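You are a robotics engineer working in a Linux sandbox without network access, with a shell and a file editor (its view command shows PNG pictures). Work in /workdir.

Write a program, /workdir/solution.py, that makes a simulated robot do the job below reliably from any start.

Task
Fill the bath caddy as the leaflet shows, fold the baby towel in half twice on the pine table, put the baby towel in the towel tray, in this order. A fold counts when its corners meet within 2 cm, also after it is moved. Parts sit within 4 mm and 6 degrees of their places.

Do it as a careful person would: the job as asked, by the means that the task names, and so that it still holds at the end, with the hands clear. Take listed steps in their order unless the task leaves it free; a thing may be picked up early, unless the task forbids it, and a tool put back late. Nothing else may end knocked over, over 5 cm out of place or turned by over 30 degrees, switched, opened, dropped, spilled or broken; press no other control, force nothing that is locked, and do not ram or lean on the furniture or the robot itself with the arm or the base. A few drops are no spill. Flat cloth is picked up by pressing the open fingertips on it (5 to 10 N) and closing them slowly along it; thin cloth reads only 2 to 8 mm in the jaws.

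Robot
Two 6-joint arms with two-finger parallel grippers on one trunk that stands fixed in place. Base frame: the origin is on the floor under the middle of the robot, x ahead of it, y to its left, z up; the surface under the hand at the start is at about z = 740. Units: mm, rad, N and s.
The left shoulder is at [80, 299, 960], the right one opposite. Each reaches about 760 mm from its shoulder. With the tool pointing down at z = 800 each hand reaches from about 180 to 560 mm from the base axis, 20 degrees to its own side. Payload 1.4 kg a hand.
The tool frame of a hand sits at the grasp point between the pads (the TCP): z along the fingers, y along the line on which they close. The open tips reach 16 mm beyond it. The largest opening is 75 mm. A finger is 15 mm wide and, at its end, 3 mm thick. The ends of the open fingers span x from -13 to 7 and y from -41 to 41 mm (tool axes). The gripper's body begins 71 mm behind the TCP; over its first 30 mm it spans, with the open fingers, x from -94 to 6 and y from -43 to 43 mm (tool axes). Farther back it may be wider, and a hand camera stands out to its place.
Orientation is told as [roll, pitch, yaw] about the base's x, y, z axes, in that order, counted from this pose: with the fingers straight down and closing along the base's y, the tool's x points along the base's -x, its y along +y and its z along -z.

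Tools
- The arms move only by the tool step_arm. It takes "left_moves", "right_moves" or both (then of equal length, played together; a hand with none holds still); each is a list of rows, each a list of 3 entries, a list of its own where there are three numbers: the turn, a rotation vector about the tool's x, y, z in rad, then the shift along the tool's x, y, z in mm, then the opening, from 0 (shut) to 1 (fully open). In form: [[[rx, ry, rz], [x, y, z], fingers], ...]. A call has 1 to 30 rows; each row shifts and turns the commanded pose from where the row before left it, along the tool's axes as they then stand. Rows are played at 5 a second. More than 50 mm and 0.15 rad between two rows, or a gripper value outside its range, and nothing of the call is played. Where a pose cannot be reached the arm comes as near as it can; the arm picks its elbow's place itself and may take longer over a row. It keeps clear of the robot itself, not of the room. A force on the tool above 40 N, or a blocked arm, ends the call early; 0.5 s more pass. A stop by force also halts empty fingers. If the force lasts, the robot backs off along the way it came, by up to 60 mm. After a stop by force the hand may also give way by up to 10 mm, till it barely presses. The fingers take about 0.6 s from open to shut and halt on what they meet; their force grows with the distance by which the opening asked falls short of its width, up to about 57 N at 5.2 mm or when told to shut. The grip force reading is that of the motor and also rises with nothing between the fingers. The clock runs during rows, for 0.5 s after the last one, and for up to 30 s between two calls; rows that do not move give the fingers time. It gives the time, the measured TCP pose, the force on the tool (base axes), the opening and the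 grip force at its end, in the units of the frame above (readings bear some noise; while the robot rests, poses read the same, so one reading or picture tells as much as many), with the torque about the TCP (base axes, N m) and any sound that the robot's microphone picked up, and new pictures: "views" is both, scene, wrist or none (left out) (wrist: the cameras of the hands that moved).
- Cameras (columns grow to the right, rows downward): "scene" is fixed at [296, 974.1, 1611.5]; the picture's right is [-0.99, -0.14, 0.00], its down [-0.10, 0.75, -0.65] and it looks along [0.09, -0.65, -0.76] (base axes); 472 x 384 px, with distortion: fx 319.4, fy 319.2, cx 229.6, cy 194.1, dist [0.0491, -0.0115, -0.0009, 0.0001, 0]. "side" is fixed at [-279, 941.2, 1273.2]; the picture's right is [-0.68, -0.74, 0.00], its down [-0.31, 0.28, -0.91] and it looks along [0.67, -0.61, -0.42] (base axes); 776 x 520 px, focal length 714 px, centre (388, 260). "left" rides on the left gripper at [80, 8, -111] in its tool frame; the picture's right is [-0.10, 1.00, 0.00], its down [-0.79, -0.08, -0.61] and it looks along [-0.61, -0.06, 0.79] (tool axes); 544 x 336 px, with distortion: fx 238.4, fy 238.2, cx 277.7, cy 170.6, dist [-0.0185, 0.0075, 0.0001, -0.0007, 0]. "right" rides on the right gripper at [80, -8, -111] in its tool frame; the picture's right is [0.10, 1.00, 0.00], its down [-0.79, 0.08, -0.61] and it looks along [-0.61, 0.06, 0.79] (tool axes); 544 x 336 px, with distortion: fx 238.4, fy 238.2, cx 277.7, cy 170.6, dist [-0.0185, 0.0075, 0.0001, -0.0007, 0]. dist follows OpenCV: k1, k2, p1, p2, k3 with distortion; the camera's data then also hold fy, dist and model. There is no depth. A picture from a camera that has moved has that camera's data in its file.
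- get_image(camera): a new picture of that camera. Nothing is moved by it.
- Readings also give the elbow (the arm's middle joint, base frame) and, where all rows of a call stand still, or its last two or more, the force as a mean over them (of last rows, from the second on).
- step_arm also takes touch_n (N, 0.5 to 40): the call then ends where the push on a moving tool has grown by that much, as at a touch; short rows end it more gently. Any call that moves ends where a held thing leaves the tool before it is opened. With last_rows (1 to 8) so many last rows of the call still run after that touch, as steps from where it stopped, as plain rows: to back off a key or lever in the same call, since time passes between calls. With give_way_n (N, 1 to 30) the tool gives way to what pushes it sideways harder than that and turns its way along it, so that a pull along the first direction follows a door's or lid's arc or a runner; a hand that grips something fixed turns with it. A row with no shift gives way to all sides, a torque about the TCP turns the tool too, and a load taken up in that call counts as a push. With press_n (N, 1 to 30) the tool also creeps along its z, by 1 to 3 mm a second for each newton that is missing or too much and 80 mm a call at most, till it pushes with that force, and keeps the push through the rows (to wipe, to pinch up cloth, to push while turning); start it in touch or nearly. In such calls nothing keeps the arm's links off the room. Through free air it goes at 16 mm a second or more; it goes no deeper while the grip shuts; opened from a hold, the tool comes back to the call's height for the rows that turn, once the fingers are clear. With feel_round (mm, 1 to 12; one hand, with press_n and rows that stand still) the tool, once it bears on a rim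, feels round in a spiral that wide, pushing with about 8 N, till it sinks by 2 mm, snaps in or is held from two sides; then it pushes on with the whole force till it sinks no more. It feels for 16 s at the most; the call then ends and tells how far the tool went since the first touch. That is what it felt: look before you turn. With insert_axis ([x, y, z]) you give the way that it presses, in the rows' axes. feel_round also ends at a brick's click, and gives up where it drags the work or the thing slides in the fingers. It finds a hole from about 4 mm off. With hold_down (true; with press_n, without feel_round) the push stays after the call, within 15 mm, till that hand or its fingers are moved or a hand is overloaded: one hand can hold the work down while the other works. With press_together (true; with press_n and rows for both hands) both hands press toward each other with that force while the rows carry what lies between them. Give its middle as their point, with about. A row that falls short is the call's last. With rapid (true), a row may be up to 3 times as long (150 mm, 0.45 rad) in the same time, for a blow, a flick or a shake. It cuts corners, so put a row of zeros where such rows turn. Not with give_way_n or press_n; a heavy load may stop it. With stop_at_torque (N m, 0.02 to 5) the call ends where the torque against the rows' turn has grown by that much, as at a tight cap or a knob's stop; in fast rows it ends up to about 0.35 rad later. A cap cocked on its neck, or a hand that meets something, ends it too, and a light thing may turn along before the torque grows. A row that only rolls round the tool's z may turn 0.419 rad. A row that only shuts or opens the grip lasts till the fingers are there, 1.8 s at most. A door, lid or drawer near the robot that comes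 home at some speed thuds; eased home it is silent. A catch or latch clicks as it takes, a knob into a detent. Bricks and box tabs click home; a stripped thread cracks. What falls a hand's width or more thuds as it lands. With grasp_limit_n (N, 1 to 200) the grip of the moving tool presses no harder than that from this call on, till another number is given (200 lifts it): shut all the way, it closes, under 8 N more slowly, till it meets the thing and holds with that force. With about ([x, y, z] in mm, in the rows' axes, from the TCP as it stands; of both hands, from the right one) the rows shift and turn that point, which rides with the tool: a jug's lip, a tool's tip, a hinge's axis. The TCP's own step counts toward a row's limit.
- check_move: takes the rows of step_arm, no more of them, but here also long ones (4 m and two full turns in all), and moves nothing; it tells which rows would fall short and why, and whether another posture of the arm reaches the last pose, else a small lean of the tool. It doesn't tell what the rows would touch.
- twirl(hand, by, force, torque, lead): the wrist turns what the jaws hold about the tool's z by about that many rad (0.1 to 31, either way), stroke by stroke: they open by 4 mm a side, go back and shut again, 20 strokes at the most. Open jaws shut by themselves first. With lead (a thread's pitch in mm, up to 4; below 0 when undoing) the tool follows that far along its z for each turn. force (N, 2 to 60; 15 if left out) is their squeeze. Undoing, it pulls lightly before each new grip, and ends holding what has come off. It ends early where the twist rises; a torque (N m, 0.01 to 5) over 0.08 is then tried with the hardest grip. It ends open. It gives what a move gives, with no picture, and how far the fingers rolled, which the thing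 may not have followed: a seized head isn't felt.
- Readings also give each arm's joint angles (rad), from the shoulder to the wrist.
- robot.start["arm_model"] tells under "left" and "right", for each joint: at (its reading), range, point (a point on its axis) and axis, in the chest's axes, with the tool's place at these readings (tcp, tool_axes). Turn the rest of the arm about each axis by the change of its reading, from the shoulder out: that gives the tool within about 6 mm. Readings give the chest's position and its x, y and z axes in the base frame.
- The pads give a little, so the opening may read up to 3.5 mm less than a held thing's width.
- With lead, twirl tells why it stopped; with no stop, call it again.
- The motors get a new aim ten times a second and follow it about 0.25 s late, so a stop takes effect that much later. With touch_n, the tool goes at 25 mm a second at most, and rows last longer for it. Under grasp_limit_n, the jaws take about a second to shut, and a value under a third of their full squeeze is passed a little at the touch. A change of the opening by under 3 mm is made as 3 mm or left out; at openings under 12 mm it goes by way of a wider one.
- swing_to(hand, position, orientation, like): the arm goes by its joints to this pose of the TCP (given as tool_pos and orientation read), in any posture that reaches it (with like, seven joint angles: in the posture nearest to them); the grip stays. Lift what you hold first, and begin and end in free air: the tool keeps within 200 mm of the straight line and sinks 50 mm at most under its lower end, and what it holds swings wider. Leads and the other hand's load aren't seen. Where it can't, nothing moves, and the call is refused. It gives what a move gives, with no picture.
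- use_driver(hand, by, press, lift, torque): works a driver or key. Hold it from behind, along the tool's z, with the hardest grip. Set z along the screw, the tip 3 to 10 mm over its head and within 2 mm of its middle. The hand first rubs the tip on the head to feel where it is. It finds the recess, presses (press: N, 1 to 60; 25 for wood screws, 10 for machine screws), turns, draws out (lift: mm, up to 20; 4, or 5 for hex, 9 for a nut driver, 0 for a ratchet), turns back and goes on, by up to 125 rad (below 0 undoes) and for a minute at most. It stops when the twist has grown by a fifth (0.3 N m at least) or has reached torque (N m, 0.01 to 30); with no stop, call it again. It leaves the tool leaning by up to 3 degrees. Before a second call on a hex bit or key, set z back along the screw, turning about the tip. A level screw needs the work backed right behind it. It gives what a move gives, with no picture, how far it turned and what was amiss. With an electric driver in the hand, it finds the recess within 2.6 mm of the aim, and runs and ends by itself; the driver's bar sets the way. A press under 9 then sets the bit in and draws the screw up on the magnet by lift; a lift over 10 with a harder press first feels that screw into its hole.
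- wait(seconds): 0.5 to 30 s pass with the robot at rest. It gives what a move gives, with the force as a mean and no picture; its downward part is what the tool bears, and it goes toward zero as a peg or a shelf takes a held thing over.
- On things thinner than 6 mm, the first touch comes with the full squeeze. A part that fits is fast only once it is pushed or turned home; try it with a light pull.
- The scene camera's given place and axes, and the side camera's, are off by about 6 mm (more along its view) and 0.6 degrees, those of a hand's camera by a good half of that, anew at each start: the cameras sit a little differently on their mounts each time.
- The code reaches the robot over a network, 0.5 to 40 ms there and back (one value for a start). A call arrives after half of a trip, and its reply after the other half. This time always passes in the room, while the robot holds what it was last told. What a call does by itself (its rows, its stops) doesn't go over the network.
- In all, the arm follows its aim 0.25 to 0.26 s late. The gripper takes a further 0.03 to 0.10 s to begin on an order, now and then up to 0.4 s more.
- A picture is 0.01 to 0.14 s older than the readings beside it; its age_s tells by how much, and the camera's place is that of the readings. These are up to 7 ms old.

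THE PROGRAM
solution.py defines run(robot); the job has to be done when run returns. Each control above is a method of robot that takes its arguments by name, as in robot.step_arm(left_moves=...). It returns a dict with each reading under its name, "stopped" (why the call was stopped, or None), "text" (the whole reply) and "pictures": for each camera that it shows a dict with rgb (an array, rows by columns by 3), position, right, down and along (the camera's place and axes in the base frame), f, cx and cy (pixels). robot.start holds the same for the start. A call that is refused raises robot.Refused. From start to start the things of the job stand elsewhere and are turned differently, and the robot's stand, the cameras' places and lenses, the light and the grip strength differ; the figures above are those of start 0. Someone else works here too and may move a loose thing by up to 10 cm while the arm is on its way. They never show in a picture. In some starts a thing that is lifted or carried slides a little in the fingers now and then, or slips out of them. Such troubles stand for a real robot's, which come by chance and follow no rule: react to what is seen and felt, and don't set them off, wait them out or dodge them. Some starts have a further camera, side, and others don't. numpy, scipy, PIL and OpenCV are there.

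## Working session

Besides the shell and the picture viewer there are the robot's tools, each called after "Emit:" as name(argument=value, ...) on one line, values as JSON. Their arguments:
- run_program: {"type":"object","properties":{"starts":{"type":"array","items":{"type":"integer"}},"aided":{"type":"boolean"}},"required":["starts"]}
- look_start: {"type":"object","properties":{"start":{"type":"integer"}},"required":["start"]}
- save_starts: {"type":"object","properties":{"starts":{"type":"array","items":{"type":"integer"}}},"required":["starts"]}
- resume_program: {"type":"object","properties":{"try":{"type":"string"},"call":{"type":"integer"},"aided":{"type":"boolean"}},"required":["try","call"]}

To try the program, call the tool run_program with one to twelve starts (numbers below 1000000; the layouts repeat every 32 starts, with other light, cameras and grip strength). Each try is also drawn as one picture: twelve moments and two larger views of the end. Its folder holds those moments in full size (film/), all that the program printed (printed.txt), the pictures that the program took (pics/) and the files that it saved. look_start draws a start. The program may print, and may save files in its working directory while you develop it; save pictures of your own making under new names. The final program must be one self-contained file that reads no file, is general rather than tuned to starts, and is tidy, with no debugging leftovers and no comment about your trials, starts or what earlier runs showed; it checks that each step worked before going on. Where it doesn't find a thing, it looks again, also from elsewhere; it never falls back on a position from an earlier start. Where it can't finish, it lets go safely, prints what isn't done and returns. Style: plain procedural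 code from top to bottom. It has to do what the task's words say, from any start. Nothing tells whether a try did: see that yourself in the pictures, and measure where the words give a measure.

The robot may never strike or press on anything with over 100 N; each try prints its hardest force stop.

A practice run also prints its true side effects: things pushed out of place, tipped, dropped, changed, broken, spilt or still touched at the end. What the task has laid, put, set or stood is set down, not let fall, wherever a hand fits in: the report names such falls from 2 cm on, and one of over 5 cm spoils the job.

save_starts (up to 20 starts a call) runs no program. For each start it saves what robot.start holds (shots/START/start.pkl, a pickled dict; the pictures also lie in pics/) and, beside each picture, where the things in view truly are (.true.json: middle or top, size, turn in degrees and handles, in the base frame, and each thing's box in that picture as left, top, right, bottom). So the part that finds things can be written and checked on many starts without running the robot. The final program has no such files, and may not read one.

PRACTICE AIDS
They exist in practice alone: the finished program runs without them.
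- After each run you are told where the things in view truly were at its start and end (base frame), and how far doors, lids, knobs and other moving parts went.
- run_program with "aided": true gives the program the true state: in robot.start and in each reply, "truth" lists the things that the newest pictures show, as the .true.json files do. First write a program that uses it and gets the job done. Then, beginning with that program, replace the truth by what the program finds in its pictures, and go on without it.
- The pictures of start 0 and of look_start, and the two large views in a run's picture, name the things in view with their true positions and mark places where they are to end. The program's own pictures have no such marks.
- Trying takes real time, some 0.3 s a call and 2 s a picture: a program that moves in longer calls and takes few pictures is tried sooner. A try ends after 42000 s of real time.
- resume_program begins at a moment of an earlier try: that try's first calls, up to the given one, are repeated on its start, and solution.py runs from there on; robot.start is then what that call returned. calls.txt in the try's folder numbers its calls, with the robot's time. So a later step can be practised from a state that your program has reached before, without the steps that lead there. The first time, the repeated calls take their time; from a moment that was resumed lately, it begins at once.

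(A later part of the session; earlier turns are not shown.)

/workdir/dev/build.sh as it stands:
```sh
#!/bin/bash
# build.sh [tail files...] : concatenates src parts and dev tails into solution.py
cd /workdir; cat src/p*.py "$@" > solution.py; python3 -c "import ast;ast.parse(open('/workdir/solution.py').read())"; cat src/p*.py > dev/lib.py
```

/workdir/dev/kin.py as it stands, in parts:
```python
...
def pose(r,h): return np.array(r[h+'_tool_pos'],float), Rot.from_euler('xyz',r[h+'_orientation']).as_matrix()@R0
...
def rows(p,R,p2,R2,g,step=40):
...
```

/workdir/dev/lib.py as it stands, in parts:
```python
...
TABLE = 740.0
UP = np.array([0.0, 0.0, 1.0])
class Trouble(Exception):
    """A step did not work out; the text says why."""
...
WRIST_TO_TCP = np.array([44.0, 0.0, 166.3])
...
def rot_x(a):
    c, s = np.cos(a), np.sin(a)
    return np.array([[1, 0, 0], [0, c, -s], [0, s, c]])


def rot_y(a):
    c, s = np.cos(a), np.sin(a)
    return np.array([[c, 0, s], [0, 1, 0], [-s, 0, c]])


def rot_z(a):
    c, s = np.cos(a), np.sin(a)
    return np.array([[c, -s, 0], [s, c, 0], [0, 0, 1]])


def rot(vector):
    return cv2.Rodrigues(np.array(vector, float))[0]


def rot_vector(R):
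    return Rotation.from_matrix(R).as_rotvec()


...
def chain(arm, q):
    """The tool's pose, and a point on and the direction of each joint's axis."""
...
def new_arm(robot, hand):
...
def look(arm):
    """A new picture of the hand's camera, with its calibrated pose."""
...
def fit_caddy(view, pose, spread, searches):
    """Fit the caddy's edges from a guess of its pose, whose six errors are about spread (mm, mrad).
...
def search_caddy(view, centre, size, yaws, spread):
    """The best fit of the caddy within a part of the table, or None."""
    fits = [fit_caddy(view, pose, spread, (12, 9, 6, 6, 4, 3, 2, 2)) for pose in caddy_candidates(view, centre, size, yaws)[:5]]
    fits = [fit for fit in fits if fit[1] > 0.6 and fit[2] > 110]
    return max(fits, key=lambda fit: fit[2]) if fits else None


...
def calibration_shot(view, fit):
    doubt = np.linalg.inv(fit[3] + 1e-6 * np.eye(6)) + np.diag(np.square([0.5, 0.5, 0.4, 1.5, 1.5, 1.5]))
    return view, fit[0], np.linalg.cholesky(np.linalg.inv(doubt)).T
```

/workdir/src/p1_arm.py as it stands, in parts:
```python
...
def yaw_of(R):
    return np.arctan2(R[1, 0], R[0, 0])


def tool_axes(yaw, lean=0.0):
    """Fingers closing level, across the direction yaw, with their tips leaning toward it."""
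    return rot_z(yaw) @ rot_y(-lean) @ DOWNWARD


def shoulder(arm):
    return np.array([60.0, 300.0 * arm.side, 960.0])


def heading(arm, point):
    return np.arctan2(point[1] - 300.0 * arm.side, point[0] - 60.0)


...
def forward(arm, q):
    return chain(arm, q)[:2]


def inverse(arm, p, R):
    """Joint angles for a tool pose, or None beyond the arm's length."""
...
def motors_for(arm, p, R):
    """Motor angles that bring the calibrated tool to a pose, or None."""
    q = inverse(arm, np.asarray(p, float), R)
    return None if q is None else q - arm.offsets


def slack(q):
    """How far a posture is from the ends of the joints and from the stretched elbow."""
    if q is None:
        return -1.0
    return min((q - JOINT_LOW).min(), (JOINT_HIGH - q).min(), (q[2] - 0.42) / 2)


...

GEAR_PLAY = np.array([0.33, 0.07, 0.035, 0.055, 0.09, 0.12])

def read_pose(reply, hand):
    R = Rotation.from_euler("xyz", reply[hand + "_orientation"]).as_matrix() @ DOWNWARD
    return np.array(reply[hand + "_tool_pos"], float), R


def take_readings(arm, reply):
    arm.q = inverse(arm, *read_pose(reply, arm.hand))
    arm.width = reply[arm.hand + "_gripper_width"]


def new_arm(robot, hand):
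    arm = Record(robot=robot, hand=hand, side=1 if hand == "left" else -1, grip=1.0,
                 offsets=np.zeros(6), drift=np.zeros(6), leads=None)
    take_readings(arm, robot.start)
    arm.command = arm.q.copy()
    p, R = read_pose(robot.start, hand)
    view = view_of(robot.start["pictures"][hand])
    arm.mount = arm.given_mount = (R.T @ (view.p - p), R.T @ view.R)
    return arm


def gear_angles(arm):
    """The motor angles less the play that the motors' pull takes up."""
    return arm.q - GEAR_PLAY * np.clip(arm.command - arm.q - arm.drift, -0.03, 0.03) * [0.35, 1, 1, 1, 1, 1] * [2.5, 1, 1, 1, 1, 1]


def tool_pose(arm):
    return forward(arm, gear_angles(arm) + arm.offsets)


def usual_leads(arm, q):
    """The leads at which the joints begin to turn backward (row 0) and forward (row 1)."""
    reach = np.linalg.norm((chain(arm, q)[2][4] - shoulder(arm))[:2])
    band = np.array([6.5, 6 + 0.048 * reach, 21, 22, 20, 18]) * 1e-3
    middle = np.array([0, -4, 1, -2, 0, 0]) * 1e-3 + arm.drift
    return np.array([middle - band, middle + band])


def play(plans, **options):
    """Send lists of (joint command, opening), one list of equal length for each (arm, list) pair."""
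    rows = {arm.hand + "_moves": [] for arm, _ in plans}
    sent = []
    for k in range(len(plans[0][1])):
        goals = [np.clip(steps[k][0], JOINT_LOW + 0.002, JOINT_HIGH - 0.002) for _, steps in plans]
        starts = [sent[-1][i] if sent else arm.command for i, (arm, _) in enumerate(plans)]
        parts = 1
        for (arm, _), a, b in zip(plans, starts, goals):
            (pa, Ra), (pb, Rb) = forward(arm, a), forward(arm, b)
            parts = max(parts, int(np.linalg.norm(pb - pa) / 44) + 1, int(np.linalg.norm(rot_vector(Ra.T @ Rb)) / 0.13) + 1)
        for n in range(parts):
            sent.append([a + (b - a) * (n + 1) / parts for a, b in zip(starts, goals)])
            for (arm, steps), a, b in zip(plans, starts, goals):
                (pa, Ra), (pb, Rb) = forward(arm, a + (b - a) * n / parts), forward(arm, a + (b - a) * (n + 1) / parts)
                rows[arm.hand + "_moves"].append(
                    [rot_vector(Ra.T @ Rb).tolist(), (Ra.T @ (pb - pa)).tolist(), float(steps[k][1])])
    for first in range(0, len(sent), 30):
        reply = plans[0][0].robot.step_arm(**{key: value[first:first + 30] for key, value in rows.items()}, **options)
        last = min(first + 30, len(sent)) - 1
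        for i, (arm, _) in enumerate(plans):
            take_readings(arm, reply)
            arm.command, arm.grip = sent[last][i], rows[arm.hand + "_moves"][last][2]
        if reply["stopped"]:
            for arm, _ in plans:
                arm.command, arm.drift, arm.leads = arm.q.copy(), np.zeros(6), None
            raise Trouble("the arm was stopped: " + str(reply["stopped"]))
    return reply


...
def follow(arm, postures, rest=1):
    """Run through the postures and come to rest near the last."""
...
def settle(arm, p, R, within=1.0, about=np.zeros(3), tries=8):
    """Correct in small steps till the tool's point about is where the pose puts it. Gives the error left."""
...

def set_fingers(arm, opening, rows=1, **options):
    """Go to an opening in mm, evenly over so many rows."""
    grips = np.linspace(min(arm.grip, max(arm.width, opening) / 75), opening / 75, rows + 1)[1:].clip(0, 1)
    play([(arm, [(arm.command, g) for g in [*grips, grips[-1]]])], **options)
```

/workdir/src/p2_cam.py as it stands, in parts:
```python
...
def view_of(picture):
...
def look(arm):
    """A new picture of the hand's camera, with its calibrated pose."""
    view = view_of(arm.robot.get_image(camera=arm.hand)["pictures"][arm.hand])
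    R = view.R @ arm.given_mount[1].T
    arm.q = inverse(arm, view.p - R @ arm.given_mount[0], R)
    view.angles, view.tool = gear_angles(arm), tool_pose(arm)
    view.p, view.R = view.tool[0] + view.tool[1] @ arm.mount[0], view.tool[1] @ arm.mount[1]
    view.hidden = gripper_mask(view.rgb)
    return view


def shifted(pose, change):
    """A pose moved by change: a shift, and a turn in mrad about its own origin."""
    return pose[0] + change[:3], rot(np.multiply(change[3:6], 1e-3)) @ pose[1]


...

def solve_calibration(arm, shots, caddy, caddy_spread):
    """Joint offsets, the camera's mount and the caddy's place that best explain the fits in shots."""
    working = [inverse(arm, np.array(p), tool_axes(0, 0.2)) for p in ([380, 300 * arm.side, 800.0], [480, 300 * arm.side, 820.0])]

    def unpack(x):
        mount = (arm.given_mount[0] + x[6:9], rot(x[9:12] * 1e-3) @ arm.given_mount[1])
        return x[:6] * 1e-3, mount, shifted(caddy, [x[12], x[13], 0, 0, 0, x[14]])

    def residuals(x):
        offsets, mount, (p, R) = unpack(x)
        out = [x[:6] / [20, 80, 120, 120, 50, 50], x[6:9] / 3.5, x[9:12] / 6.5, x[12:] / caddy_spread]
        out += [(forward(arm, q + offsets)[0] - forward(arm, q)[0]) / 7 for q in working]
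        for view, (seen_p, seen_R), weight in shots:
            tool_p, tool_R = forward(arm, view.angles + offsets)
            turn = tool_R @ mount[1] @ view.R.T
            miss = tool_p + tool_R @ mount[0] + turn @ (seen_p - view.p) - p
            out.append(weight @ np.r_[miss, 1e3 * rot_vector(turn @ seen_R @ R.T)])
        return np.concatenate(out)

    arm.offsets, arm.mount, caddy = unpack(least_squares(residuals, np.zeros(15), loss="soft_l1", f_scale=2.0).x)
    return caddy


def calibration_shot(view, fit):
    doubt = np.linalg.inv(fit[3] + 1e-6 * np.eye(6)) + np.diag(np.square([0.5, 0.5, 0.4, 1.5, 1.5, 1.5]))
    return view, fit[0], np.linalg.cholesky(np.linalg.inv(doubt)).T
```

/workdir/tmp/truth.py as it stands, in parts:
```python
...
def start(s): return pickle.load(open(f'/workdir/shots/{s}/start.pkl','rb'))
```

```bash
cd /workdir/dev; cat > t_err.py <<'E'
from lib import *
import pickle,time,sys
np.set_printoptions(precision=1,suppress=True,linewidth=200)
def grav(arm,q):
    p,R,P,A=chain(arm,q)
    ms=[(1.0,(P[1]+P[2])/2,1),(1.0,(P[2]+P[3])/2,2),(.4,(P[3]+P[4])/2,3),(.9,P[4]+R@[0,0,60],5)]
    return np.array([sum(m*9.81e-3*np.cross(x-P[j],[0,0,-1])@A[j] for m,x,k in ms if k>=j) for j in range(6)])
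def fk2(q,x):
    b=rot([x[3]*1e-3,x[4]*1e-3,0])@rot_z(q[0]);u=b@rot_y(q[1]);f=u@rot_y(q[2]);h=f@rot_y(q[3]);R=h@rot_x(q[4])@rot_z(q[5])
    return np.array([60,300,960])+x[:3]+b[:,0]*20+u[:,2]*(264+x[5])+f@[-60,0,245+x[6]]+h@[x[7],0,74+x[8]]+R@WRIST_TO_TCP,R
for s in (0,9,11):
    st,L=pickle.load(open(f'/workdir/runs/006_start{s}/log.pkl','rb'))
    T=[t for t in st['truth'] if t['name']=='bath caddy'][0]
    rb=Record(start=st);arm=new_arm(rb,'left');S=[]
    for k in range(40):
        qc,r=L[k];rb.get_image=lambda camera:r;arm.command=qc;v=look(arm)
        f=search_caddy(v,np.array([520,330.]),(700,750),np.radians(np.arange(0,360,6)),[30,30,25,90,90,90])
        if f is None: continue
        f=fit_caddy(v,f[0],[100]*6,(2,2));v.q=arm.q.copy();v.e=qc-arm.q;v.g=grav(arm,arm.q);S.append(calibration_shot(v,f))
    cad=(np.r_[T['centre'][:2],TABLE],rot_z(np.radians(T['yaw'])))
    groups=dict(off=(0,6,100),mt=(6,9,4),mr=(9,12,7),cy=(12,13,5),base=(13,16,30),tilt=(16,18,10),link=(18,22,5),g=(22,28,10),e=(28,34,5))
    for use in ('off mt mr cy','off mt mr cy base','off mt mr cy base e','off mt mr cy base e g','off mt mr cy base e tilt link','off mt mr cy base e g tilt link'):
        sg=np.full(34,1e-3)
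        for g in use.split(): sg[groups[g][0]:groups[g][1]]=groups[g][2]
        def res(x,raw=False):
            out=[];p,R=cad[0],rot_z(x[12]*1e-3)@cad[1]
            for v,(sp,sR),w in S:
                tp,tR=fk2(v.angles+1e-3*(x[:6]+x[22:28]*v.g+x[28:34]*v.e/.02),x[13:22])
                turn=tR@rot(x[9:12]*1e-3)@arm.given_mount[1]@v.R.T
                e=np.r_[tp+tR@(arm.given_mount[0]+x[6:9])+turn@(sp-v.p)-p,1e3*rot_vector(turn@sR@R.T)]
                out.append(e if raw else w@e)
            return np.array(out) if raw else np.r_[np.ravel(out),x/sg]
        o=least_squares(res,np.zeros(34),x_scale=sg);print(s,'cost %.0f'%(2*o.cost),res(o.x,1).std(0).round(2).tolist(),' '.join(f'{g}{o.x[groups[g][0]:groups[g][1]]}' for g in use.split() if g not in('mr','cy')))
E
python3 t_err.py | sed 's/  */ /g'
```

```text
0 cost 299 [0.39, 0.52, 0.76, 2.37, 2.93, 2.32] off[ 9.8 -3.2 6.3 -7. 25.3 11.2] mt[-0.3 -4.6 -1.2]
0 cost 153 [0.47, 0.52, 0.33, 1.47, 2.65, 1.71] off[ 3.8 -0.3 6.3 -13.8 25.3 9.7] mt[-1.4 -4.2 0.8] base[-3.8 2.5 2.5]
0 cost 139 [0.45, 0.5, 0.3, 1.49, 2.61, 1.68] off[ 3.3 -0.9 4. -11.2 25.1 9.2] mt[-1.4 -4.2 0.4] base[-3.7 2.6 1.5] e[-0.8 0.6 0.3 -0.3 -0. -0.2]
0 cost 117 [0.37, 0.5, 0.26, 1.42, 2.38, 1.59] off[ 2.7 -10.9 -4. -4. 24.2 8.5] mt[-1.5 -4.1 -0.2] base[-2.8 2.9 -2. ] e[-0.7 0.4 0.1 -0.2 -0.3 -0.3] g[ 0. 0.8 0.5 6.8 -5.8 0. ]
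0 cost 115 [0.37, 0.45, 0.27, 1.28, 2.56, 1.6] off[ 4.6 10. -4.7 -6.9 23.9 10.8] mt[-1.6 -4.3 -0.7] base[-2. 2.2 -1.9] e[-1. 0.4 0. -0.2 -0.5 -0.3] tilt[-0.7 -6.9] link[ 1. -0.7 2.1 -0.9]
0 cost 109 [0.36, 0.46, 0.27, 1.25, 2.36, 1.6] off[ 4.4 -4.1 0.7 -7.1 23.7 10.6] mt[-1.6 -4.2 -0.5] base[-2. 2.2 -0.5] e[-0.9 0.4 0. -0.2 -0.5 -0.3] g[0. 0.8 0.2 7.4 1. 0. ] tilt[-0.6 -7.2] link[ 0.7 -0.4 1. 1.8]
9 cost 2104 [1.59, 1.37, 2.09, 3.73, 3.39, 1.65] off[ -6.6 5.7 -14.4 40.3 5. 41.5] mt[ 2.6 -0.4 1.1]
9 cost 212 [0.67, 0.64, 0.43, 1.76, 1.44, 1.19] off[ -7.2 -12.2 19.2 32.9 5.5 42.5] mt[ 4.6 -2.3 -3.8] base[11.3 2.1 -0.8]
9 cost 174 [0.6, 0.59, 0.33, 1.71, 1.41, 1.2] off[ -6.6 -10.7 13.1 37.2 5.9 43. ] mt[ 4.6 -2.3 -3.9] base[10.8 1.9 -2. ] e[-1.5 0.2 0.4 -0.4 0.4 0.2]
9 cost 134 [0.46, 0.52, 0.23, 1.51, 1.61, 1.25] off[ -7.9 -19. 5.5 44.3 4.6 41.6] mt[ 4.6 -2.3 -4.7] base[11.3 2.3 -5.2] e[-1.4 -0. 0.3 -0.2 -0.1 0.2] g[ -0. 0.8 0.3 6.6 -10.2 0. ]
9 cost 122 [0.49, 0.51, 0.26, 1.28, 1.4, 1.12] off[-7.2 2.3 7.1 39.7 5.3 42.4] mt[ 4.5 -2.3 -4. ] base[10.8 2.1 -4.4] e[-1.7 -0. 0.2 -0.2 -0.3 0.3] tilt[ 1.5 -10.1] link[ 1.3 -0.2 1.1 -0.3]
9 cost 110 [0.42, 0.48, 0.21, 1.17, 1.72, 1.07] off[-7.6 -8.1 11.8 40.3 5.1 42. ] mt[ 4.5 -2.2 -3.1] base[10.8 2.2 -2.8] e[-1.8 -0.1 0.2 -0.1 -0.4 0.3] g[0. 1. 0.2 8. 9. 0. ] tilt[ 2. -14.3] link[1.7 0.4 0.2 1.9]
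11 cost 4723 [2.43, 3.09, 2.67, 5.87, 4.52, 5.39] off[-15.7 34.2 -63.4 107.7 -29.1 42.1] mt[ 1.8 -0.4 5.1]
11 cost 2505 [2.64, 2.72, 0.87, 1.9, 3.28, 5.34] off[-15.3 12.8 -47.3 129.5 -26.8 45.6] mt[ 6.3 -2. 0.2] base[15.4 2.1 -7.5]
11 cost 2329 [2.57, 2.61, 0.74, 1.88, 3.83, 5.3] off[-16.1 20.7 -56.5 130.8 -27.3 44.6] mt[ 6.2 -2.2 -1.4] base[14. 2.6 -8.3] e[-4.8 -1. -0.4 -0. -0.2 -0.2]
11 cost 2172 [2.37, 2.62, 0.76, 2.09, 3.28, 5.26] off[-11.5 17.6 53.7 119.2 -24.6 48.2] mt[ 6.4 -2.4 -1.4] base[15.7 1.1 -6.7] e[-4.5 -1.1 0.1 0.5 -0.2 -0.2] g[ 0. -0.3 -19.7 6.4 3.1 -0. ]
11 cost 2263 [2.44, 2.6, 0.76, 1.7, 3.94, 5.25] off[-17.2 39.2 -81.1 142.7 -27.5 43.2] mt[ 5.9 -2.4 -3.2] base[ 16.6 3.4 -21.1] e[-5.1 -1.1 -0.3 0. -0.5 -0.2] tilt[ 1.1 -6.3] link[ -5.1 -1. -2.2 -13.3]
11 cost 2071 [2.13, 2.6, 0.84, 1.75, 3.77, 5.01] off[-13.6 74.9 22.9 127.6 -22.3 45.1] mt[ 6. -2.5 -1.5] base[ 18.5 2.7 -17. ] e[-4.7 -1.1 0.2 0.3 -0.4 -0.3] g[ 0. -1.6 -20.1 -8.1 21.9 0. ] tilt[ 4.9 -15.6] link[ -3.3 -0.7 2.9 -17.6]
```

```bash
cd /workdir/dev; python3 - <<'E'
import re
s=open('t_err.py').read()
s=s.replace("for s in (0,9,11):","for s in (11,):").replace("for use in ('off mt mr cy','off mt mr cy base','off mt mr cy base e','off mt mr cy base e g','off mt mr cy base e tilt link','off mt mr cy base e g tilt link'):","for use in ('off mt mr cy base e g',):").replace("x_scale=sg)","x_scale=sg,loss='cauchy')")
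s+="        for (v,_,_),e in zip(S,res(o.x,1)):\n            if abs(e[:3]).max()>1.2: print(e,v.e*1e3,v.q,v.g)\n"
open('t_err2.py','w').write(s)
E
python3 t_err2.py | sed 's/  */ /g'
```

```text
11 cost 218 [3.37, 2.55, 0.65, 1.41, 2.13, 5.18] off[-18.1 -23.9 50.5 104.8 -26.7 44.9] mt[ 5. -1.6 -4.7] base[ 22.6 2.6 -10.2] e[-1.4 -0.7 0.3 0.6 -0.6 -0.2] g[ -0. 1.4 -10.9 7.2 -1.8 -0. ]
[-0. 1.3 -1.1 1.1 -2.1 0.1] [ 7.5 24.4 -21.8 22.8 -20.4 -22. ] [ 0.2 0.5 1.6 0.6 0.1 -1. ] [ 0. 8.2 4.9 0.6 -0. 0. ]
[ 4.9 -4.2 0.3 -1.6 -1.9 -7.3] [ 7.2 26. -19. 22.5 23.7 23.9] [ 0.2 0.8 0.9 1.2 0.3 -0.3] [ 0. 9.9 4.7 0.3 -0.1 -0. ]
[ 2.9 -3.8 -0.3 0.7 1.2 -4.7] [ 4.3 32.8 -41.4 33.1 20.4 -20.5] [ 0.2 0.7 0.9 1.4 0.2 -0.4] [ 0. 9. 4.5 0.2 -0.1 0. ]
[-1.3 0.5 0.1 -1.1 1.6 -0.7] [ 8.9 28. -23.6 21.7 24. -11.8] [0.2 0.6 1.1 1.2 0.3 1.1] [ 0. 8.9 4.7 0.3 -0.1 0. ]
[ 6.2 -6.8 -0.1 0.5 1. -11.6] [ -2.6 20.9 -11.5 27.6 -18.1 28.1] [0.1 0.7 0.8 1.4 0.1 0.8] [ 0. 9.2 4.5 0.3 -0. 0. ]
[ 3. -2. -0.2 2.3 0.6 -4.2] [ 8.7 24.1 15.1 -22.4 27.5 -9. ] [0.4 0.8 0.9 1.3 0.4 0. ] [ 0. 9.7 4.7 0.3 -0.2 0. ]
[ 1.3 -0.7 -0.1 0.2 -2.1 2. ] [ -3.5 -30.8 22.4 -42.5 -19.8 -16.4] [ 0.2 0. 2.1 0.4 0.2 -0.2] [ 0. 5.2 4.9 0.7 -0.1 0. ]
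[ 1.6 -2.2 1. 1.9 1.9 -4.9] [ -1.8 26.2 -31.9 40.7 -16.7 -12.6] [0.1 0.7 1. 1.2 0.1 0.9] [ 0. 9.3 4.8 0.4 -0.1 0. ]
[ 6.1 -3.9 1. 1. -0.7 -8.2] [ 1.4 27.7 -25.8 25.8 -14.3 21.8] [0.1 0.8 0.9 1.3 0.1 1. ] [ 0. 9.6 4.7 0.3 -0. 0. ]
[ 12.1 -8.8 2.2 1.3 -4.5 -17.6] [ -5.6 28.9 -35.7 31.1 -15.1 -12.3] [0.1 0.9 0.7 1.4 0. 0.9] [ 0. 10.3 4.6 0.2 -0. -0. ]
[-0. -1.3 0.1 -0.9 1.2 -3. ] [ -1.7 24.7 -22.9 22.3 -13.1 33.1] [0.1 0.6 1.1 1.1 0.1 0.8] [ 0. 9. 4.8 0.4 -0.1 -0. ]
[ 8.8 -6.5 0.6 0.6 -6. -10.4] [ 8.4 31.8 -38. 30.4 -12.5 -10.4] [ 0.1 0.8 0.8 1.4 0.1 -0.3] [ 0. 9.7 4.6 0.3 -0. -0. ]
[ 0.4 -1.6 -0.9 -1.7 1.8 -1.9] [ 8.5 20.5 -11.9 16.1 32.3 -13.2] [ 0.1 0.6 1. 1.2 0. -0.5] [ 0. 8.9 4.8 0.4 -0. 0. ]
[ 12.7 -8.6 2. 0.3 -5.3 -15.5] [ -8. 26.3 -13.9 19.2 -20.2 20.3] [ 0. 0.9 0.7 1.3 -0. 1. ] [ 0. 10.4 4.7 0.3 0. 0. ]
```

```bash
cd /workdir/dev; cat >> t_err2.py <<'E'
        print('raw')
        x=o.x;rows=[]
        for v,(sp,sR),w in S:
            turn=cad[1]@sR.T;Rc=turn@v.R;pc=cad[0]+turn@(v.p-sp)
            Rt=Rc@(rot(x[9:12]*1e-3)@arm.given_mount[1]).T;pt=pc-Rt@(arm.given_mount[0]+[2,-1.6,0])
            p0,R0=forward(arm,v.angles)
            rows.append((v.q[2],v.q.round(2).tolist(),pt-p0,(inverse(arm,pt,Rt)-v.angles)*1e3))
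        for r in sorted(rows,key=lambda r:r[0])[::2]: print(*r[1:])
E
python3 t_err2.py | sed 's/  */ /g' | sed -n '/raw/,$p'
```

```text
raw
[0.04, 0.91, 0.69, 1.32, -0.01, 0.97] [-14.7 8.7 -2.9] [ 7.9 79. -138.2 160.8 -24.8 54.7]
[0.06, 0.71, 0.77, 1.43, 0.05, 0.76] [-11.6 7. -2.1] [ 4.5 81.1 -136.9 152.2 -24. 55.4]
[0.23, 0.67, 0.86, 1.43, 0.22, -0.42] [-10.1 -2.3 -1.6] [ -14. 90.9 -154.3 157.8 -26.1 44.8]
[0.38, 0.75, 0.89, 1.26, 0.39, 0.04] [-7.5 -6.1 -3.7] [ -18.8 87.6 -148.1 153.7 -25.4 40.2]
[0.09, 0.6, 0.98, 1.22, 0.04, -0.46] [-8.9 -1.7 -4.3] [ -16.8 83.2 -135.5 144.8 -29.1 45.5]
[-0.1, 0.58, 1.08, 1.18, -0.21, 0.66] [-3.9 3.7 -0.9] [ -5.1 77. -121.5 132.2 -22.9 59.2]
[0.08, 0.62, 1.11, 1.14, 0.1, 0.83] [-4.2 1.9 -2.7] [ -7.9 87.3 -140. 145.6 -25.7 51.9]
[-0.02, 0.67, 1.25, 0.88, -0.17, 0.59] [-3.9 1.7 -1.6] [ -8.5 76. -125.9 142.2 -23.5 54.4]
[0.15, 0.46, 1.38, 0.92, 0.13, 1.16] [-1.9 -1.9 -5.5] [ -15.5 75. -109.6 126.7 -28.1 48. ]
[0.08, 0.61, 1.41, 0.65, -0.03, -0.86] [-5.7 -4.4 -8.5] [ -19.2 74.2 -120.7 142.5 -25.8 44.1]
[0.15, 0.31, 1.46, 1.0, 0.12, 0.19] [-5.8 -0.4 -5.2] [-15. 63.3 -78.9 105.8 -25.6 49.5]
[0.29, 0.55, 1.5, 0.74, 0.39, 0.62] [-3.2 -4.3 -7.8] [-20.5 69.8 -98.1 120.9 -27.4 44. ]
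[-0.07, 0.22, 1.6, 0.91, -0.19, 0.69] [-2.7 5.1 -2.8] [ -0.1 60.5 -74.7 101. -18.5 64.5]
[-0.05, 0.34, 1.62, 0.71, -0.11, -1.21] [ -6.5 -2. -11.3] [-17.5 63.3 -78.9 105.9 -28. 47.4]
[0.03, 0.29, 1.69, 0.66, -0.16, -1.2] [ -5.3 -4.5 -11.9] [-23.8 65.1 -76.3 101.1 -32.2 41.1]
[0.29, 0.22, 1.72, 0.69, 0.23, -0.25] [-4.5 -5.4 -9.5] [-24.8 60.5 -68.7 98.6 -26.5 40.9]
[0.17, 0.34, 1.77, 0.54, 0.19, 0.59] [-3.8 0.4 -8.3] [-10.4 64. -83. 113.7 -21.9 51.8]
[0.06, 0.09, 1.96, 0.54, -0.08, 0.96] [-2.3 2.4 -8.8] [ -4.7 59.8 -57.2 85.3 -18.5 58. ]
[0.2, 0.04, 2.11, 0.4, 0.23, -0.21] [ -6. -1.1 -11.5] [-16.5 59.1 -54.3 88.5 -24.5 48.2]
```

```bash
cd /workdir/dev; cat > t_err3.py <<'E'
from lib import *
import pickle,time,sys,os
np.set_printoptions(precision=1,suppress=True,linewidth=200)
exec(open('t_err.py').read().split('for s in (0,9,11)')[0])
def load(s):
    st,L=pickle.load(open(f'/workdir/runs/006_start{s}/log.pkl','rb'))
    T=[t for t in st['truth'] if t['name']=='bath caddy'][0]
    rb=Record(start=st);arm=new_arm(rb,'left');S=[]
    for k in range(40):
        qc,r=L[k];rb.get_image=lambda camera:r;arm.command=qc;v=look(arm)
        f=search_caddy(v,np.array([520,330.]),(700,750),np.radians(np.arange(0,360,6)),[30,30,25,90,90,90])
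        if f is None: continue
        f=fit_caddy(v,f[0],[100]*6,(2,2));v.q=arm.q.copy();v.e=qc-arm.q;v.g=grav(arm,arm.q);v.k=k;S.append(calibration_shot(v,f))
    return arm,S,(np.r_[T['centre'][:2],TABLE],rot_z(np.radians(T['yaw'])))
if __name__=='__main__':
  for s in (0,9,11):
    arm,S,cad=load(s)
    groups=dict(off=(0,6,100),mt=(6,9,4),mr=(9,12,7),cy=(12,13,5),base=(13,16,30),tilt=(16,18,10),link=(18,22,5),g=(22,28,10),e=(28,34,5),ori=(34,37,100))
    for use in ('off mt mr cy e g ori','off mt mr cy base e g ori'):
        sg=np.full(37,1e-3)
        for g in use.split(): sg[groups[g][0]:groups[g][1]]=groups[g][2]
        def res(x,raw=False):
            out=[];p,R=cad[0],rot_z(x[12]*1e-3)@cad[1]
            for v,(sp,sR),w in S:
                q=v.angles+1e-3*(x[:6]+x[22:28]*v.g+x[28:34]*v.e/.02)
                tp,_=fk2(q,x[13:22]);_,tR=fk2(q+np.r_[0,0,0,x[34:37]]*1e-3,x[13:22])
                turn=tR@rot(x[9:12]*1e-3)@arm.given_mount[1]@v.R.T
                e=np.r_[tp+tR@(arm.given_mount[0]+x[6:9])+turn@(sp-v.p)-p,1e3*rot_vector(turn@sR@R.T)]
                out.append(e if raw else w@e)
            return np.array(out) if raw else np.r_[np.ravel(out),x/sg]
        o=least_squares(res,np.zeros(37),x_scale=sg,loss='cauchy');print(s,'cost %.0f'%(2*o.cost),res(o.x,1).std(0).round(2).tolist(),' '.join(f'{g}{o.x[groups[g][0]:groups[g][1]]}' for g in use.split() if g not in('mr','cy')))
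    if s==11:
        for (v,_,_),e in zip(S,res(o.x,1)):
            if abs(e[:3]).max()>1.5: print(v.k,e,forward(arm,v.q)[0],v.q.round(2).tolist())
E
python3 t_err3.py | sed 's/  */ /g'
```

```text
0 cost 84 [0.46, 0.47, 0.28, 1.56, 2.78, 1.71] off[ 10. -15.8 0.5 -1.2 26.1 -13.6] mt[-1.3 -3.1 0. ] e[-0.5 0.4 0.3 -0.1 -0.3 -0.2] g[-0. 1.2 1.2 5.2 1. -0. ] ori[-8. -2.2 23. ]
0 cost 74 [0.38, 0.5, 0.23, 1.44, 2.49, 1.6] off[ 2.1 -11. -7.4 -2.7 25.8 -23.5] mt[-1.5 -2.7 -0. ] base[-3.2 3.4 -2.3] e[-0.7 0.3 0.1 -0.1 -0.2 -0.3] g[-0. 0.8 0.8 6.9 -4.9 -0. ] ori[-0.2 -2. 32.5]
9 cost 160 [0.61, 0.93, 1.16, 1.4, 2.62, 1.34] off[ -5.3 -31.4 -11.3 -14.3 3.9 45.8] mt[ 4.8 -2.2 2.2] e[-1.5 -0.6 0.1 -0.6 -0.1 0.1] g[ 0. 0.6 7.3 5.8 -16.6 -0. ] ori[55.1 1.3 -0.1]
9 cost 80 [0.49, 0.53, 0.23, 1.53, 1.59, 1.22] off[ -7.2 -17.6 1.4 45.4 3.6 9.3] mt[ 4.7 -1. -3.8] base[10.9 1.9 -4.3] e[-1.3 0.1 0.4 -0.2 -0. 0.3] g[-0. 0.8 0.9 6.9 -8.3 0. ] ori[-0.9 1.3 33.8]
11 cost 305 [2.75, 2.94, 1.4, 1.66, 5.96, 5.16] off[-12.7 45.5 -0.5 62.9 -14.6 34.3] mt[ 4.8 -0.4 5. ] e[-2.3 0.5 4. 3.5 -0.9 -0. ] g[ 0. -2.4 -9.1 11.6 -13.9 0. ] ori[ 44.2 -10.8 16. ]
11 cost 216 [3.42, 2.53, 0.59, 1.42, 2.14, 5.19] off[-19.3 -27. 51.6 102.6 -22.4 14.5] mt[ 5. -0.3 -4.7] base[ 22.5 3.8 -10.6] e[-1.4 -0.8 0.3 0.5 -0.6 -0.2] g[ -0. 1.5 -10.7 7.7 -0.7 0. ] ori[ 2.1 -4.9 29.8]
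8 [ 5. -4.1 0.5 -1.2 -1.6 -7.3] [530.9 351.9 939. ] [0.23, 0.78, 0.92, 1.2, 0.29, -0.27]
11 [ 3. -3.6 -0.2 1.2 1.2 -4.7] [491.1 345.8 999.8] [0.23, 0.67, 0.86, 1.43, 0.22, -0.42]
18 [ 6.3 -6.7 -0.1 0.8 0.8 -11.6] [ 514. 348.9 1000.7] [0.06, 0.71, 0.77, 1.43, 0.05, 0.76]
19 [ 3.2 -1.8 -0. 2.7 1. -4.2] [510. 414.3 963.2] [0.38, 0.75, 0.89, 1.26, 0.39, 0.04]
24 [ 1.7 -2.2 0.9 2.2 2. -4.9] [536.6 352.2 955.2] [0.07, 0.67, 1.03, 1.15, 0.11, 0.93]
25 [ 6.3 -3.8 0.8 1.3 -0.7 -8.3] [531.6 387.5 957.7] [0.13, 0.75, 0.88, 1.29, 0.06, 1.0]
26 [ 12.4 -8.8 2.1 1.6 -4.5 -17.6] [543.1 382.1 934.5] [0.1, 0.91, 0.69, 1.37, 0.0, 0.88]
30 [ 8.9 -6.4 0.7 1. -6.1 -10.4] [523.2 332.1 974.3] [0.13, 0.77, 0.77, 1.36, 0.09, -0.32]
32 [ 0.4 -1.6 -0.8 -1.5 1.6 -1.8] [519.1 313.7 995.8] [0.09, 0.6, 0.98, 1.22, 0.04, -0.46]
37 [ 12.9 -8.6 1.8 0.6 -5.3 -15.5] [562.4 358.7 933.1] [0.04, 0.91, 0.69, 1.32, -0.01, 0.97]
```

```bash
cd /workdir
python3 - <<'E'
import re
s=open('src/p1_arm.py').read()
s=s.replace("GEAR_PLAY = np.array([0.33, 0.07, 0.035, 0.055, 0.09, 0.12])","GEAR_PLAY = np.array([0.35, 0.06, 0.025, 0.06, 0.1, 0.12])\nPLAY_ENDS = np.array([0.008, 0.04, 0.03, 0.03, 0.03, 0.03])")
s=s.replace("np.clip(arm.command - arm.q - arm.drift, -0.03, 0.03) * [0.35, 1, 1, 1, 1, 1] * [2.5, 1, 1, 1, 1, 1]","np.clip(arm.command - arm.q, -PLAY_ENDS, PLAY_ENDS)")
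s=s.replace("drift=np.zeros(6), ","shift=np.zeros(3), ").replace(" * 1e-3 + arm.drift"," * 1e-3").replace("arm.command, arm.drift, arm.leads = arm.q.copy(), np.zeros(6), None","arm.command, arm.leads = arm.q.copy(), None")
s=s.replace("return np.array([60.0, 300.0 * arm.side, 960.0])","return np.array([60.0, 300.0 * arm.side, 960.0]) + arm.shift")
s=s.replace("    arm.q = inverse(arm, *read_pose(reply, arm.hand))\n","    p, R = read_pose(reply, arm.hand)\n    arm.q = inverse(arm, p + arm.shift, R)\n")
s=s.replace("def set_fingers(",'''def swing(arm, goal):
    """Go by the joints to a posture."""
    count = int(np.abs(goal - arm.q).max() / 0.09) + 1
    follow(arm, [arm.q + (goal - arm.q) * (k + 1) / count for k in range(count)], rest=3)


def set_fingers(''')
open('src/p1_arm.py','w').write(s)
s=open('src/p2_cam.py').read()
s=s.replace("inverse(arm, view.p - R @ arm.given_mount[0], R)","inverse(arm, view.p - R @ arm.given_mount[0] + arm.shift, R)")
s=s[:s.index("def solve_calibration")]+'''def solve_calibration(arm, shots, caddy, caddy_spread):
    """Set the joint offsets, the shoulder's shift and the camera's mount that best explain the
    caddy's fits in shots. Gives the caddy's pose."""
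    arm.shift = np.zeros(3)
    working = [inverse(arm, shoulder(arm) + [x, 0, -150], tool_axes(0, 0.1)) for x in (300, 400)]

    def unpack(x):
        mount = (arm.given_mount[0] + x[9:12], rot(x[12:15] * 1e-3) @ arm.given_mount[1])
        return x[:6] * 1e-3, x[6:9], mount, shifted(caddy, [x[15], x[16], 0, 0, 0, x[17]])

    def residuals(x):
        offsets, shift, mount, (p, R) = unpack(x)
        out = [x[:6] / [15, 12, 15, 80, 50, 50], shift / 25, x[9:12] / 3.5, x[12:15] / 6.5, x[15:] / caddy_spread]
        out += [(forward(arm, q + offsets)[0] + shift - forward(arm, q)[0]) / 7 for q in working]
        for view, (seen_p, seen_R), weight in shots:
            tool_p, tool_R = forward(arm, view.angles + offsets)
            turn = tool_R @ mount[1] @ view.R.T
            miss = tool_p + shift + tool_R @ mount[0] + turn @ (seen_p - view.p) - p
            out.append(weight @ np.r_[miss, 1e3 * rot_vector(turn @ seen_R @ R.T)])
        return np.concatenate(out)

    arm.offsets, arm.shift, arm.mount, caddy = unpack(least_squares(residuals, np.zeros(18), loss="soft_l1", f_scale=2.0).x)
    return caddy


def calibration_postures(arm, caddy, count):
    """Postures, as unlike each other as can be, from which the hand's camera sees the caddy."""
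    random, found = np.random.default_rng(0), []
    for _ in range(3000):
        turn = heading(arm, caddy[0])
        R = rot_z(turn) @ rot_y(-random.uniform(-0.1, 0.9)) @ rot_x(random.uniform(-0.35, 0.35)) @ tool_axes(random.uniform(-1.3, 1.3))
        p = caddy[0] + 30 * UP - R @ (random.uniform(230, 400 - 70 * min(arm.side, 0)) * np.array([-0.3, 0, 0.95]) + arm.mount[0])
        q = motors_for(arm, p, R)
        camera = p + R @ arm.mount[0]
        if (slack(q) > 0.08 and 1.2 < q[2] < 2.3 and min(p[2], camera[2] - 20) > 925 and 230 < p[0] < caddy[0][0] + 30
                and camera[0] > 190 and (p[1] > 150 if arm.side > 0 else p[1] < 230)):
            found.append(q)
    chosen = [arm.q]
    while found and len(chosen) <= count:
        gaps = np.linalg.norm((np.array(found)[:, None] - chosen) * [2, 1.5, 1, 1, 1.5, 0.6], axis=2).min(1)
        chosen.append(found.pop(gaps.argmax()))
    ordered = [chosen.pop(0)]
    while chosen:
        ordered.append(chosen.pop(int(np.argmin([np.abs(q - ordered[-1]).max() for q in chosen]))))
    return ordered[1:]


def calibrate(arm, caddy, caddy_spread, count):
    """Calibrate the arm from several pictures of the caddy. Gives the caddy's pose."""
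    shots, guess = [], caddy
    for q in calibration_postures(arm, caddy, count + 4):
        swing(arm, q)
        view = look(arm)
        fit = fit_caddy(view, guess, [10, 10, 10, 30, 30, 30], (10, 6, 4, 2, 2)) if len(shots) > 1 else None
        if fit is None or fit[1] < 0.7 or fit[2] < 110:
            fit = search_caddy(view, guess[0], (560, 560), yaw_of(guess[1]) + np.radians([-8, -4, 0, 4, 8]), [30, 30, 25, 90, 90, 90])
        if fit is not None:
            doubt = np.linalg.inv(fit[3] + 1e-6 * np.eye(6)) + np.diag(np.square([0.5, 0.5, 0.4, 1.5, 1.5, 1.5]))
            shots.append((view, fit[0], np.linalg.cholesky(np.linalg.inv(doubt)).T))
            guess = solve_calibration(arm, shots, caddy, caddy_spread)
        if len(shots) == count:
            break
    if len(shots) < 3:
        raise Trouble("the " + arm.hand + " hand's camera did not see the caddy well enough")
    return guess


def find_caddy(arm):
    """Look for the caddy from above, from one place after another."""
    for x, y in [(400, 350), (450, 250), (450, 480), (330, 350), (500, 350)]:
        swing(arm, motors_for(arm, [x, y, 1000], tool_axes(0, 0.1 + max(x - 420, 0) * 0.003)))
        fit = search_caddy(look(arm), np.array([500, y]), (760, 860), np.radians(np.arange(0, 360, 6)), [30, 30, 25, 90, 90, 90])
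        if fit is not None:
            return np.r_[fit[0][0][:2], TABLE], rot_z(yaw_of(fit[0][1]))
    raise Trouble("the caddy was not found")

'''
open('src/p2_cam.py','w').write(s)
E
cat > dev/tail_geo.py <<'E'
import pickle,time
np.set_printoptions(precision=1,suppress=True,linewidth=200)
def run(robot):
    f=open('log.txt','w');P=lambda *a:print(*a,file=f,flush=True)
    L,Rt=new_arm(robot,'left'),new_arm(robot,'right')
    swing(Rt,motors_for(Rt,[300,-330,1000],tool_axes(0,.1)))
    cad=find_caddy(L);cad=calibrate(L,cad,[100,100,300],8)
    T=robot.start['truth'];tc=[t for t in T if t['name']=='bath caddy'][0]
    d=cad[0]-np.r_[tc['centre'][:2],TABLE];P('cal',L.offsets*1e3,L.shift,L.mount[0],d)
    out={'cad':cad,'T':T,'views':[],'grip':[],'mount':L.mount}
    rng=np.random.default_rng(0)
    for t in T:
        if t['name'] in('bath caddy','baby towel','pine table','towel tray','brush block','slotted block','caddy leaflet'): continue
        c=np.array(t['centre'])+d;n=0;qs=[]
        for k in range(600):
            R=tool_axes(heading(L,c)+rng.uniform(-1.9,1.9),rng.uniform(-.3,1.0))
            R=rot_z(heading(L,c))@rot_y(-rng.uniform(0,.6))@rot_z(-heading(L,c))@R
            p=c-R@(rng.uniform(160,230)*np.array([-.33,0,.94])+L.mount[0]);q=motors_for(L,p,R);cam=p+R@L.mount[0]
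            if slack(q)>.1 and q[2]>1.1 and p[2]>900 and cam[2]>905 and p[0]<640 and min(cam[0],p[0])>190: qs.append(q)
        ch=[qs.pop()] if qs else []
        while qs and len(ch)<4: ch.append(qs.pop(int(np.linalg.norm(np.array(qs)[:,None]-ch,axis=2).min(1).argmax())))
        for q in ch:
            p,R=forward(L,q+L.offsets);mid=(L.q+q)/2
            if forward(L,mid)[0][2]<930:
                pm,Rm=forward(L,mid);qm=inverse(L,np.r_[pm[:2],950],Rm)
                if slack(qm)>0: swing(L,qm)
            swing(L,q);t0=robot.get_image(camera='left')['t'] if 0 else 0
            n0=[0];old=globals()['nudge']
            def cnt(a,s): n0[0]+=1;old(a,s)
            globals()['nudge']=cnt;e=settle(L,p,R,.4,tries=12);globals()['nudge']=old;P(t['name'],n0,e,rot_vector(R@tool_pose(L)[1].T)*1e3)
            out['views'].append((t['name'],look(L)))
    for yaw in(0,.8,1.6,-.8,-1.6):
        swing(L,motors_for(L,[260,600,960],tool_axes(yaw+.9,0)));v=view_of(robot.get_image(camera='side')['pictures']['side']);out['grip'].append((tool_pose(L),v))
    for g in(50,25,0):
        set_fingers(L,g,2);out['grip'].append((L.width,look(L)))
    pickle.dump(out,open('log.pkl','wb'))
E
dev/build.sh dev/tail_geo.py
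```

```text
(no output)
```

Emit:
run_program(starts=[2], aided=true)

```text
start 2: the program ran to its end; ended at 238 s after 189 calls; force stops 0; side effects: none; picture: runs/007_start2/film.png
truly, at the start (base frame, mm): bath caddy middle [464.0, 318.0, 760.0], turned -92.0 degrees; bath foam bottle middle [516.0, 555.0, 802.0], turned -66.0 degrees; shampoo bottle middle [469.0, 700.0, 799.0], turned 146.0 degrees; body milk bottle middle [608.0, 455.0, 794.0], turned -162.0 degrees; massage oil bottle middle [320.0, 694.0, 789.0], turned 178.0 degrees; caddy divider middle [361.0, 597.0, 769.0], turned -87.0 degrees; caddy divider middle [364.0, 545.0, 769.0], turned -87.0 degrees; baby soap middle [285.0, 625.0, 752.0], turned -90.0 degrees; cream jar middle [309.0, 470.0, 763.0], turned -91.0 degrees; little duck middle [300.0, 370.0, 764.0], turned 152.0 degrees; baby hairbrush middle [275.0, 222.0, 805.0], turned -104.0 degrees; bath thermometer middle [336.0, 210.0, 797.0], turned -104.0 degrees; baby towel middle [433.0, 31.0, 745.0], its own corners [[263.0, 159.0, 743.0], [266.0, -101.0, 743.0], [602.0, -75.0, 743.0], [602.0, 152.0, 743.0]], 94% lying open; pine table top [595.0, 200.0, 740.0], turned -90.0 degrees; towel tray top [483.0, -239.0, 744.0], turned -100.0 degrees; slotted block middle [363.0, 571.0, 750.0], turned -87.0 degrees
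truly, at the end (base frame, mm): bath caddy middle [464.0, 318.0, 760.0], turned -92.0 degrees; bath foam bottle middle [516.0, 555.0, 802.0], turned -66.0 degrees; shampoo bottle middle [469.0, 700.0, 799.0], turned 146.0 degrees; body milk bottle middle [608.0, 455.0, 794.0], turned -162.0 degrees; massage oil bottle middle [320.0, 694.0, 789.0], turned 178.0 degrees; caddy divider middle [361.0, 597.0, 769.0], turned -87.0 degrees; caddy divider middle [364.0, 545.0, 769.0], turned -87.0 degrees; baby soap middle [285.0, 625.0, 752.0], turned -90.0 degrees; cream jar middle [309.0, 470.0, 763.0], turned -91.0 degrees; little duck middle [300.0, 370.0, 764.0], turned 152.0 degrees; baby hairbrush middle [275.0, 222.0, 805.0], turned -104.0 degrees; bath thermometer middle [336.0, 210.0, 797.0], turned -104.0 degrees; baby towel middle [433.0, 31.0, 745.0], its own corners [[263.0, 159.0, 743.0], [266.0, -101.0, 743.0], [602.0, -75.0, 743.0], [602.0, 152.0, 743.0]], 94% lying open; pine table top [595.0, 200.0, 740.0], turned -90.0 degrees; towel tray top [483.0, -239.0, 744.0], turned -100.0 degrees; slotted block middle [363.0, 571.0, 750.0], turned -87.0 degrees
```

```bash
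cd /workdir; d=$(ls -d runs/* | tail -1); sed 's/  */ /g' $d/log.txt; tail -5 $d/printed.txt
```

```text
cal [ 0.7 1.5 -7.1 54.2 61. -10.3] [10.4 10. -0.3] [ 83.1 9.8 -109.1] [0.8 0.2 0. ]
bath foam bottle [12] [-1.2 0. -2.8] [-2.1 8.3 -0.4]
bath foam bottle [12] [1.8 0.3 1.5] [ 4.5 -5.8 3.3]
bath foam bottle [12] [-0.4 -0.3 -0.7] [-3.8 6.6 -1.7]
bath foam bottle [12] [ 0.4 -0.2 -0.8] [-1.5 6.7 -2.5]
baby hairbrush [12] [1. 0.3 0.4] [ 3.6 -1.1 -7.9]
baby hairbrush [12] [ 0.9 -1.1 0.7] [-0.7 0.3 0.2]
baby hairbrush [12] [-0.1 -0.4 -1.7] [-0.6 2.6 5.5]
baby hairbrush [12] [-1.1 0.5 -1.4] [0.1 7.6 1.4]
bath thermometer [12] [ 0.5 -0.2 0.8] [-1.2 -3.9 -1.8]
bath thermometer [2] [ 0.2 -0.1 0.3] [-4.8 0. 3.2]
bath thermometer [12] [ 0. -0.1 -0.6] [1.1 3.6 5.2]
```

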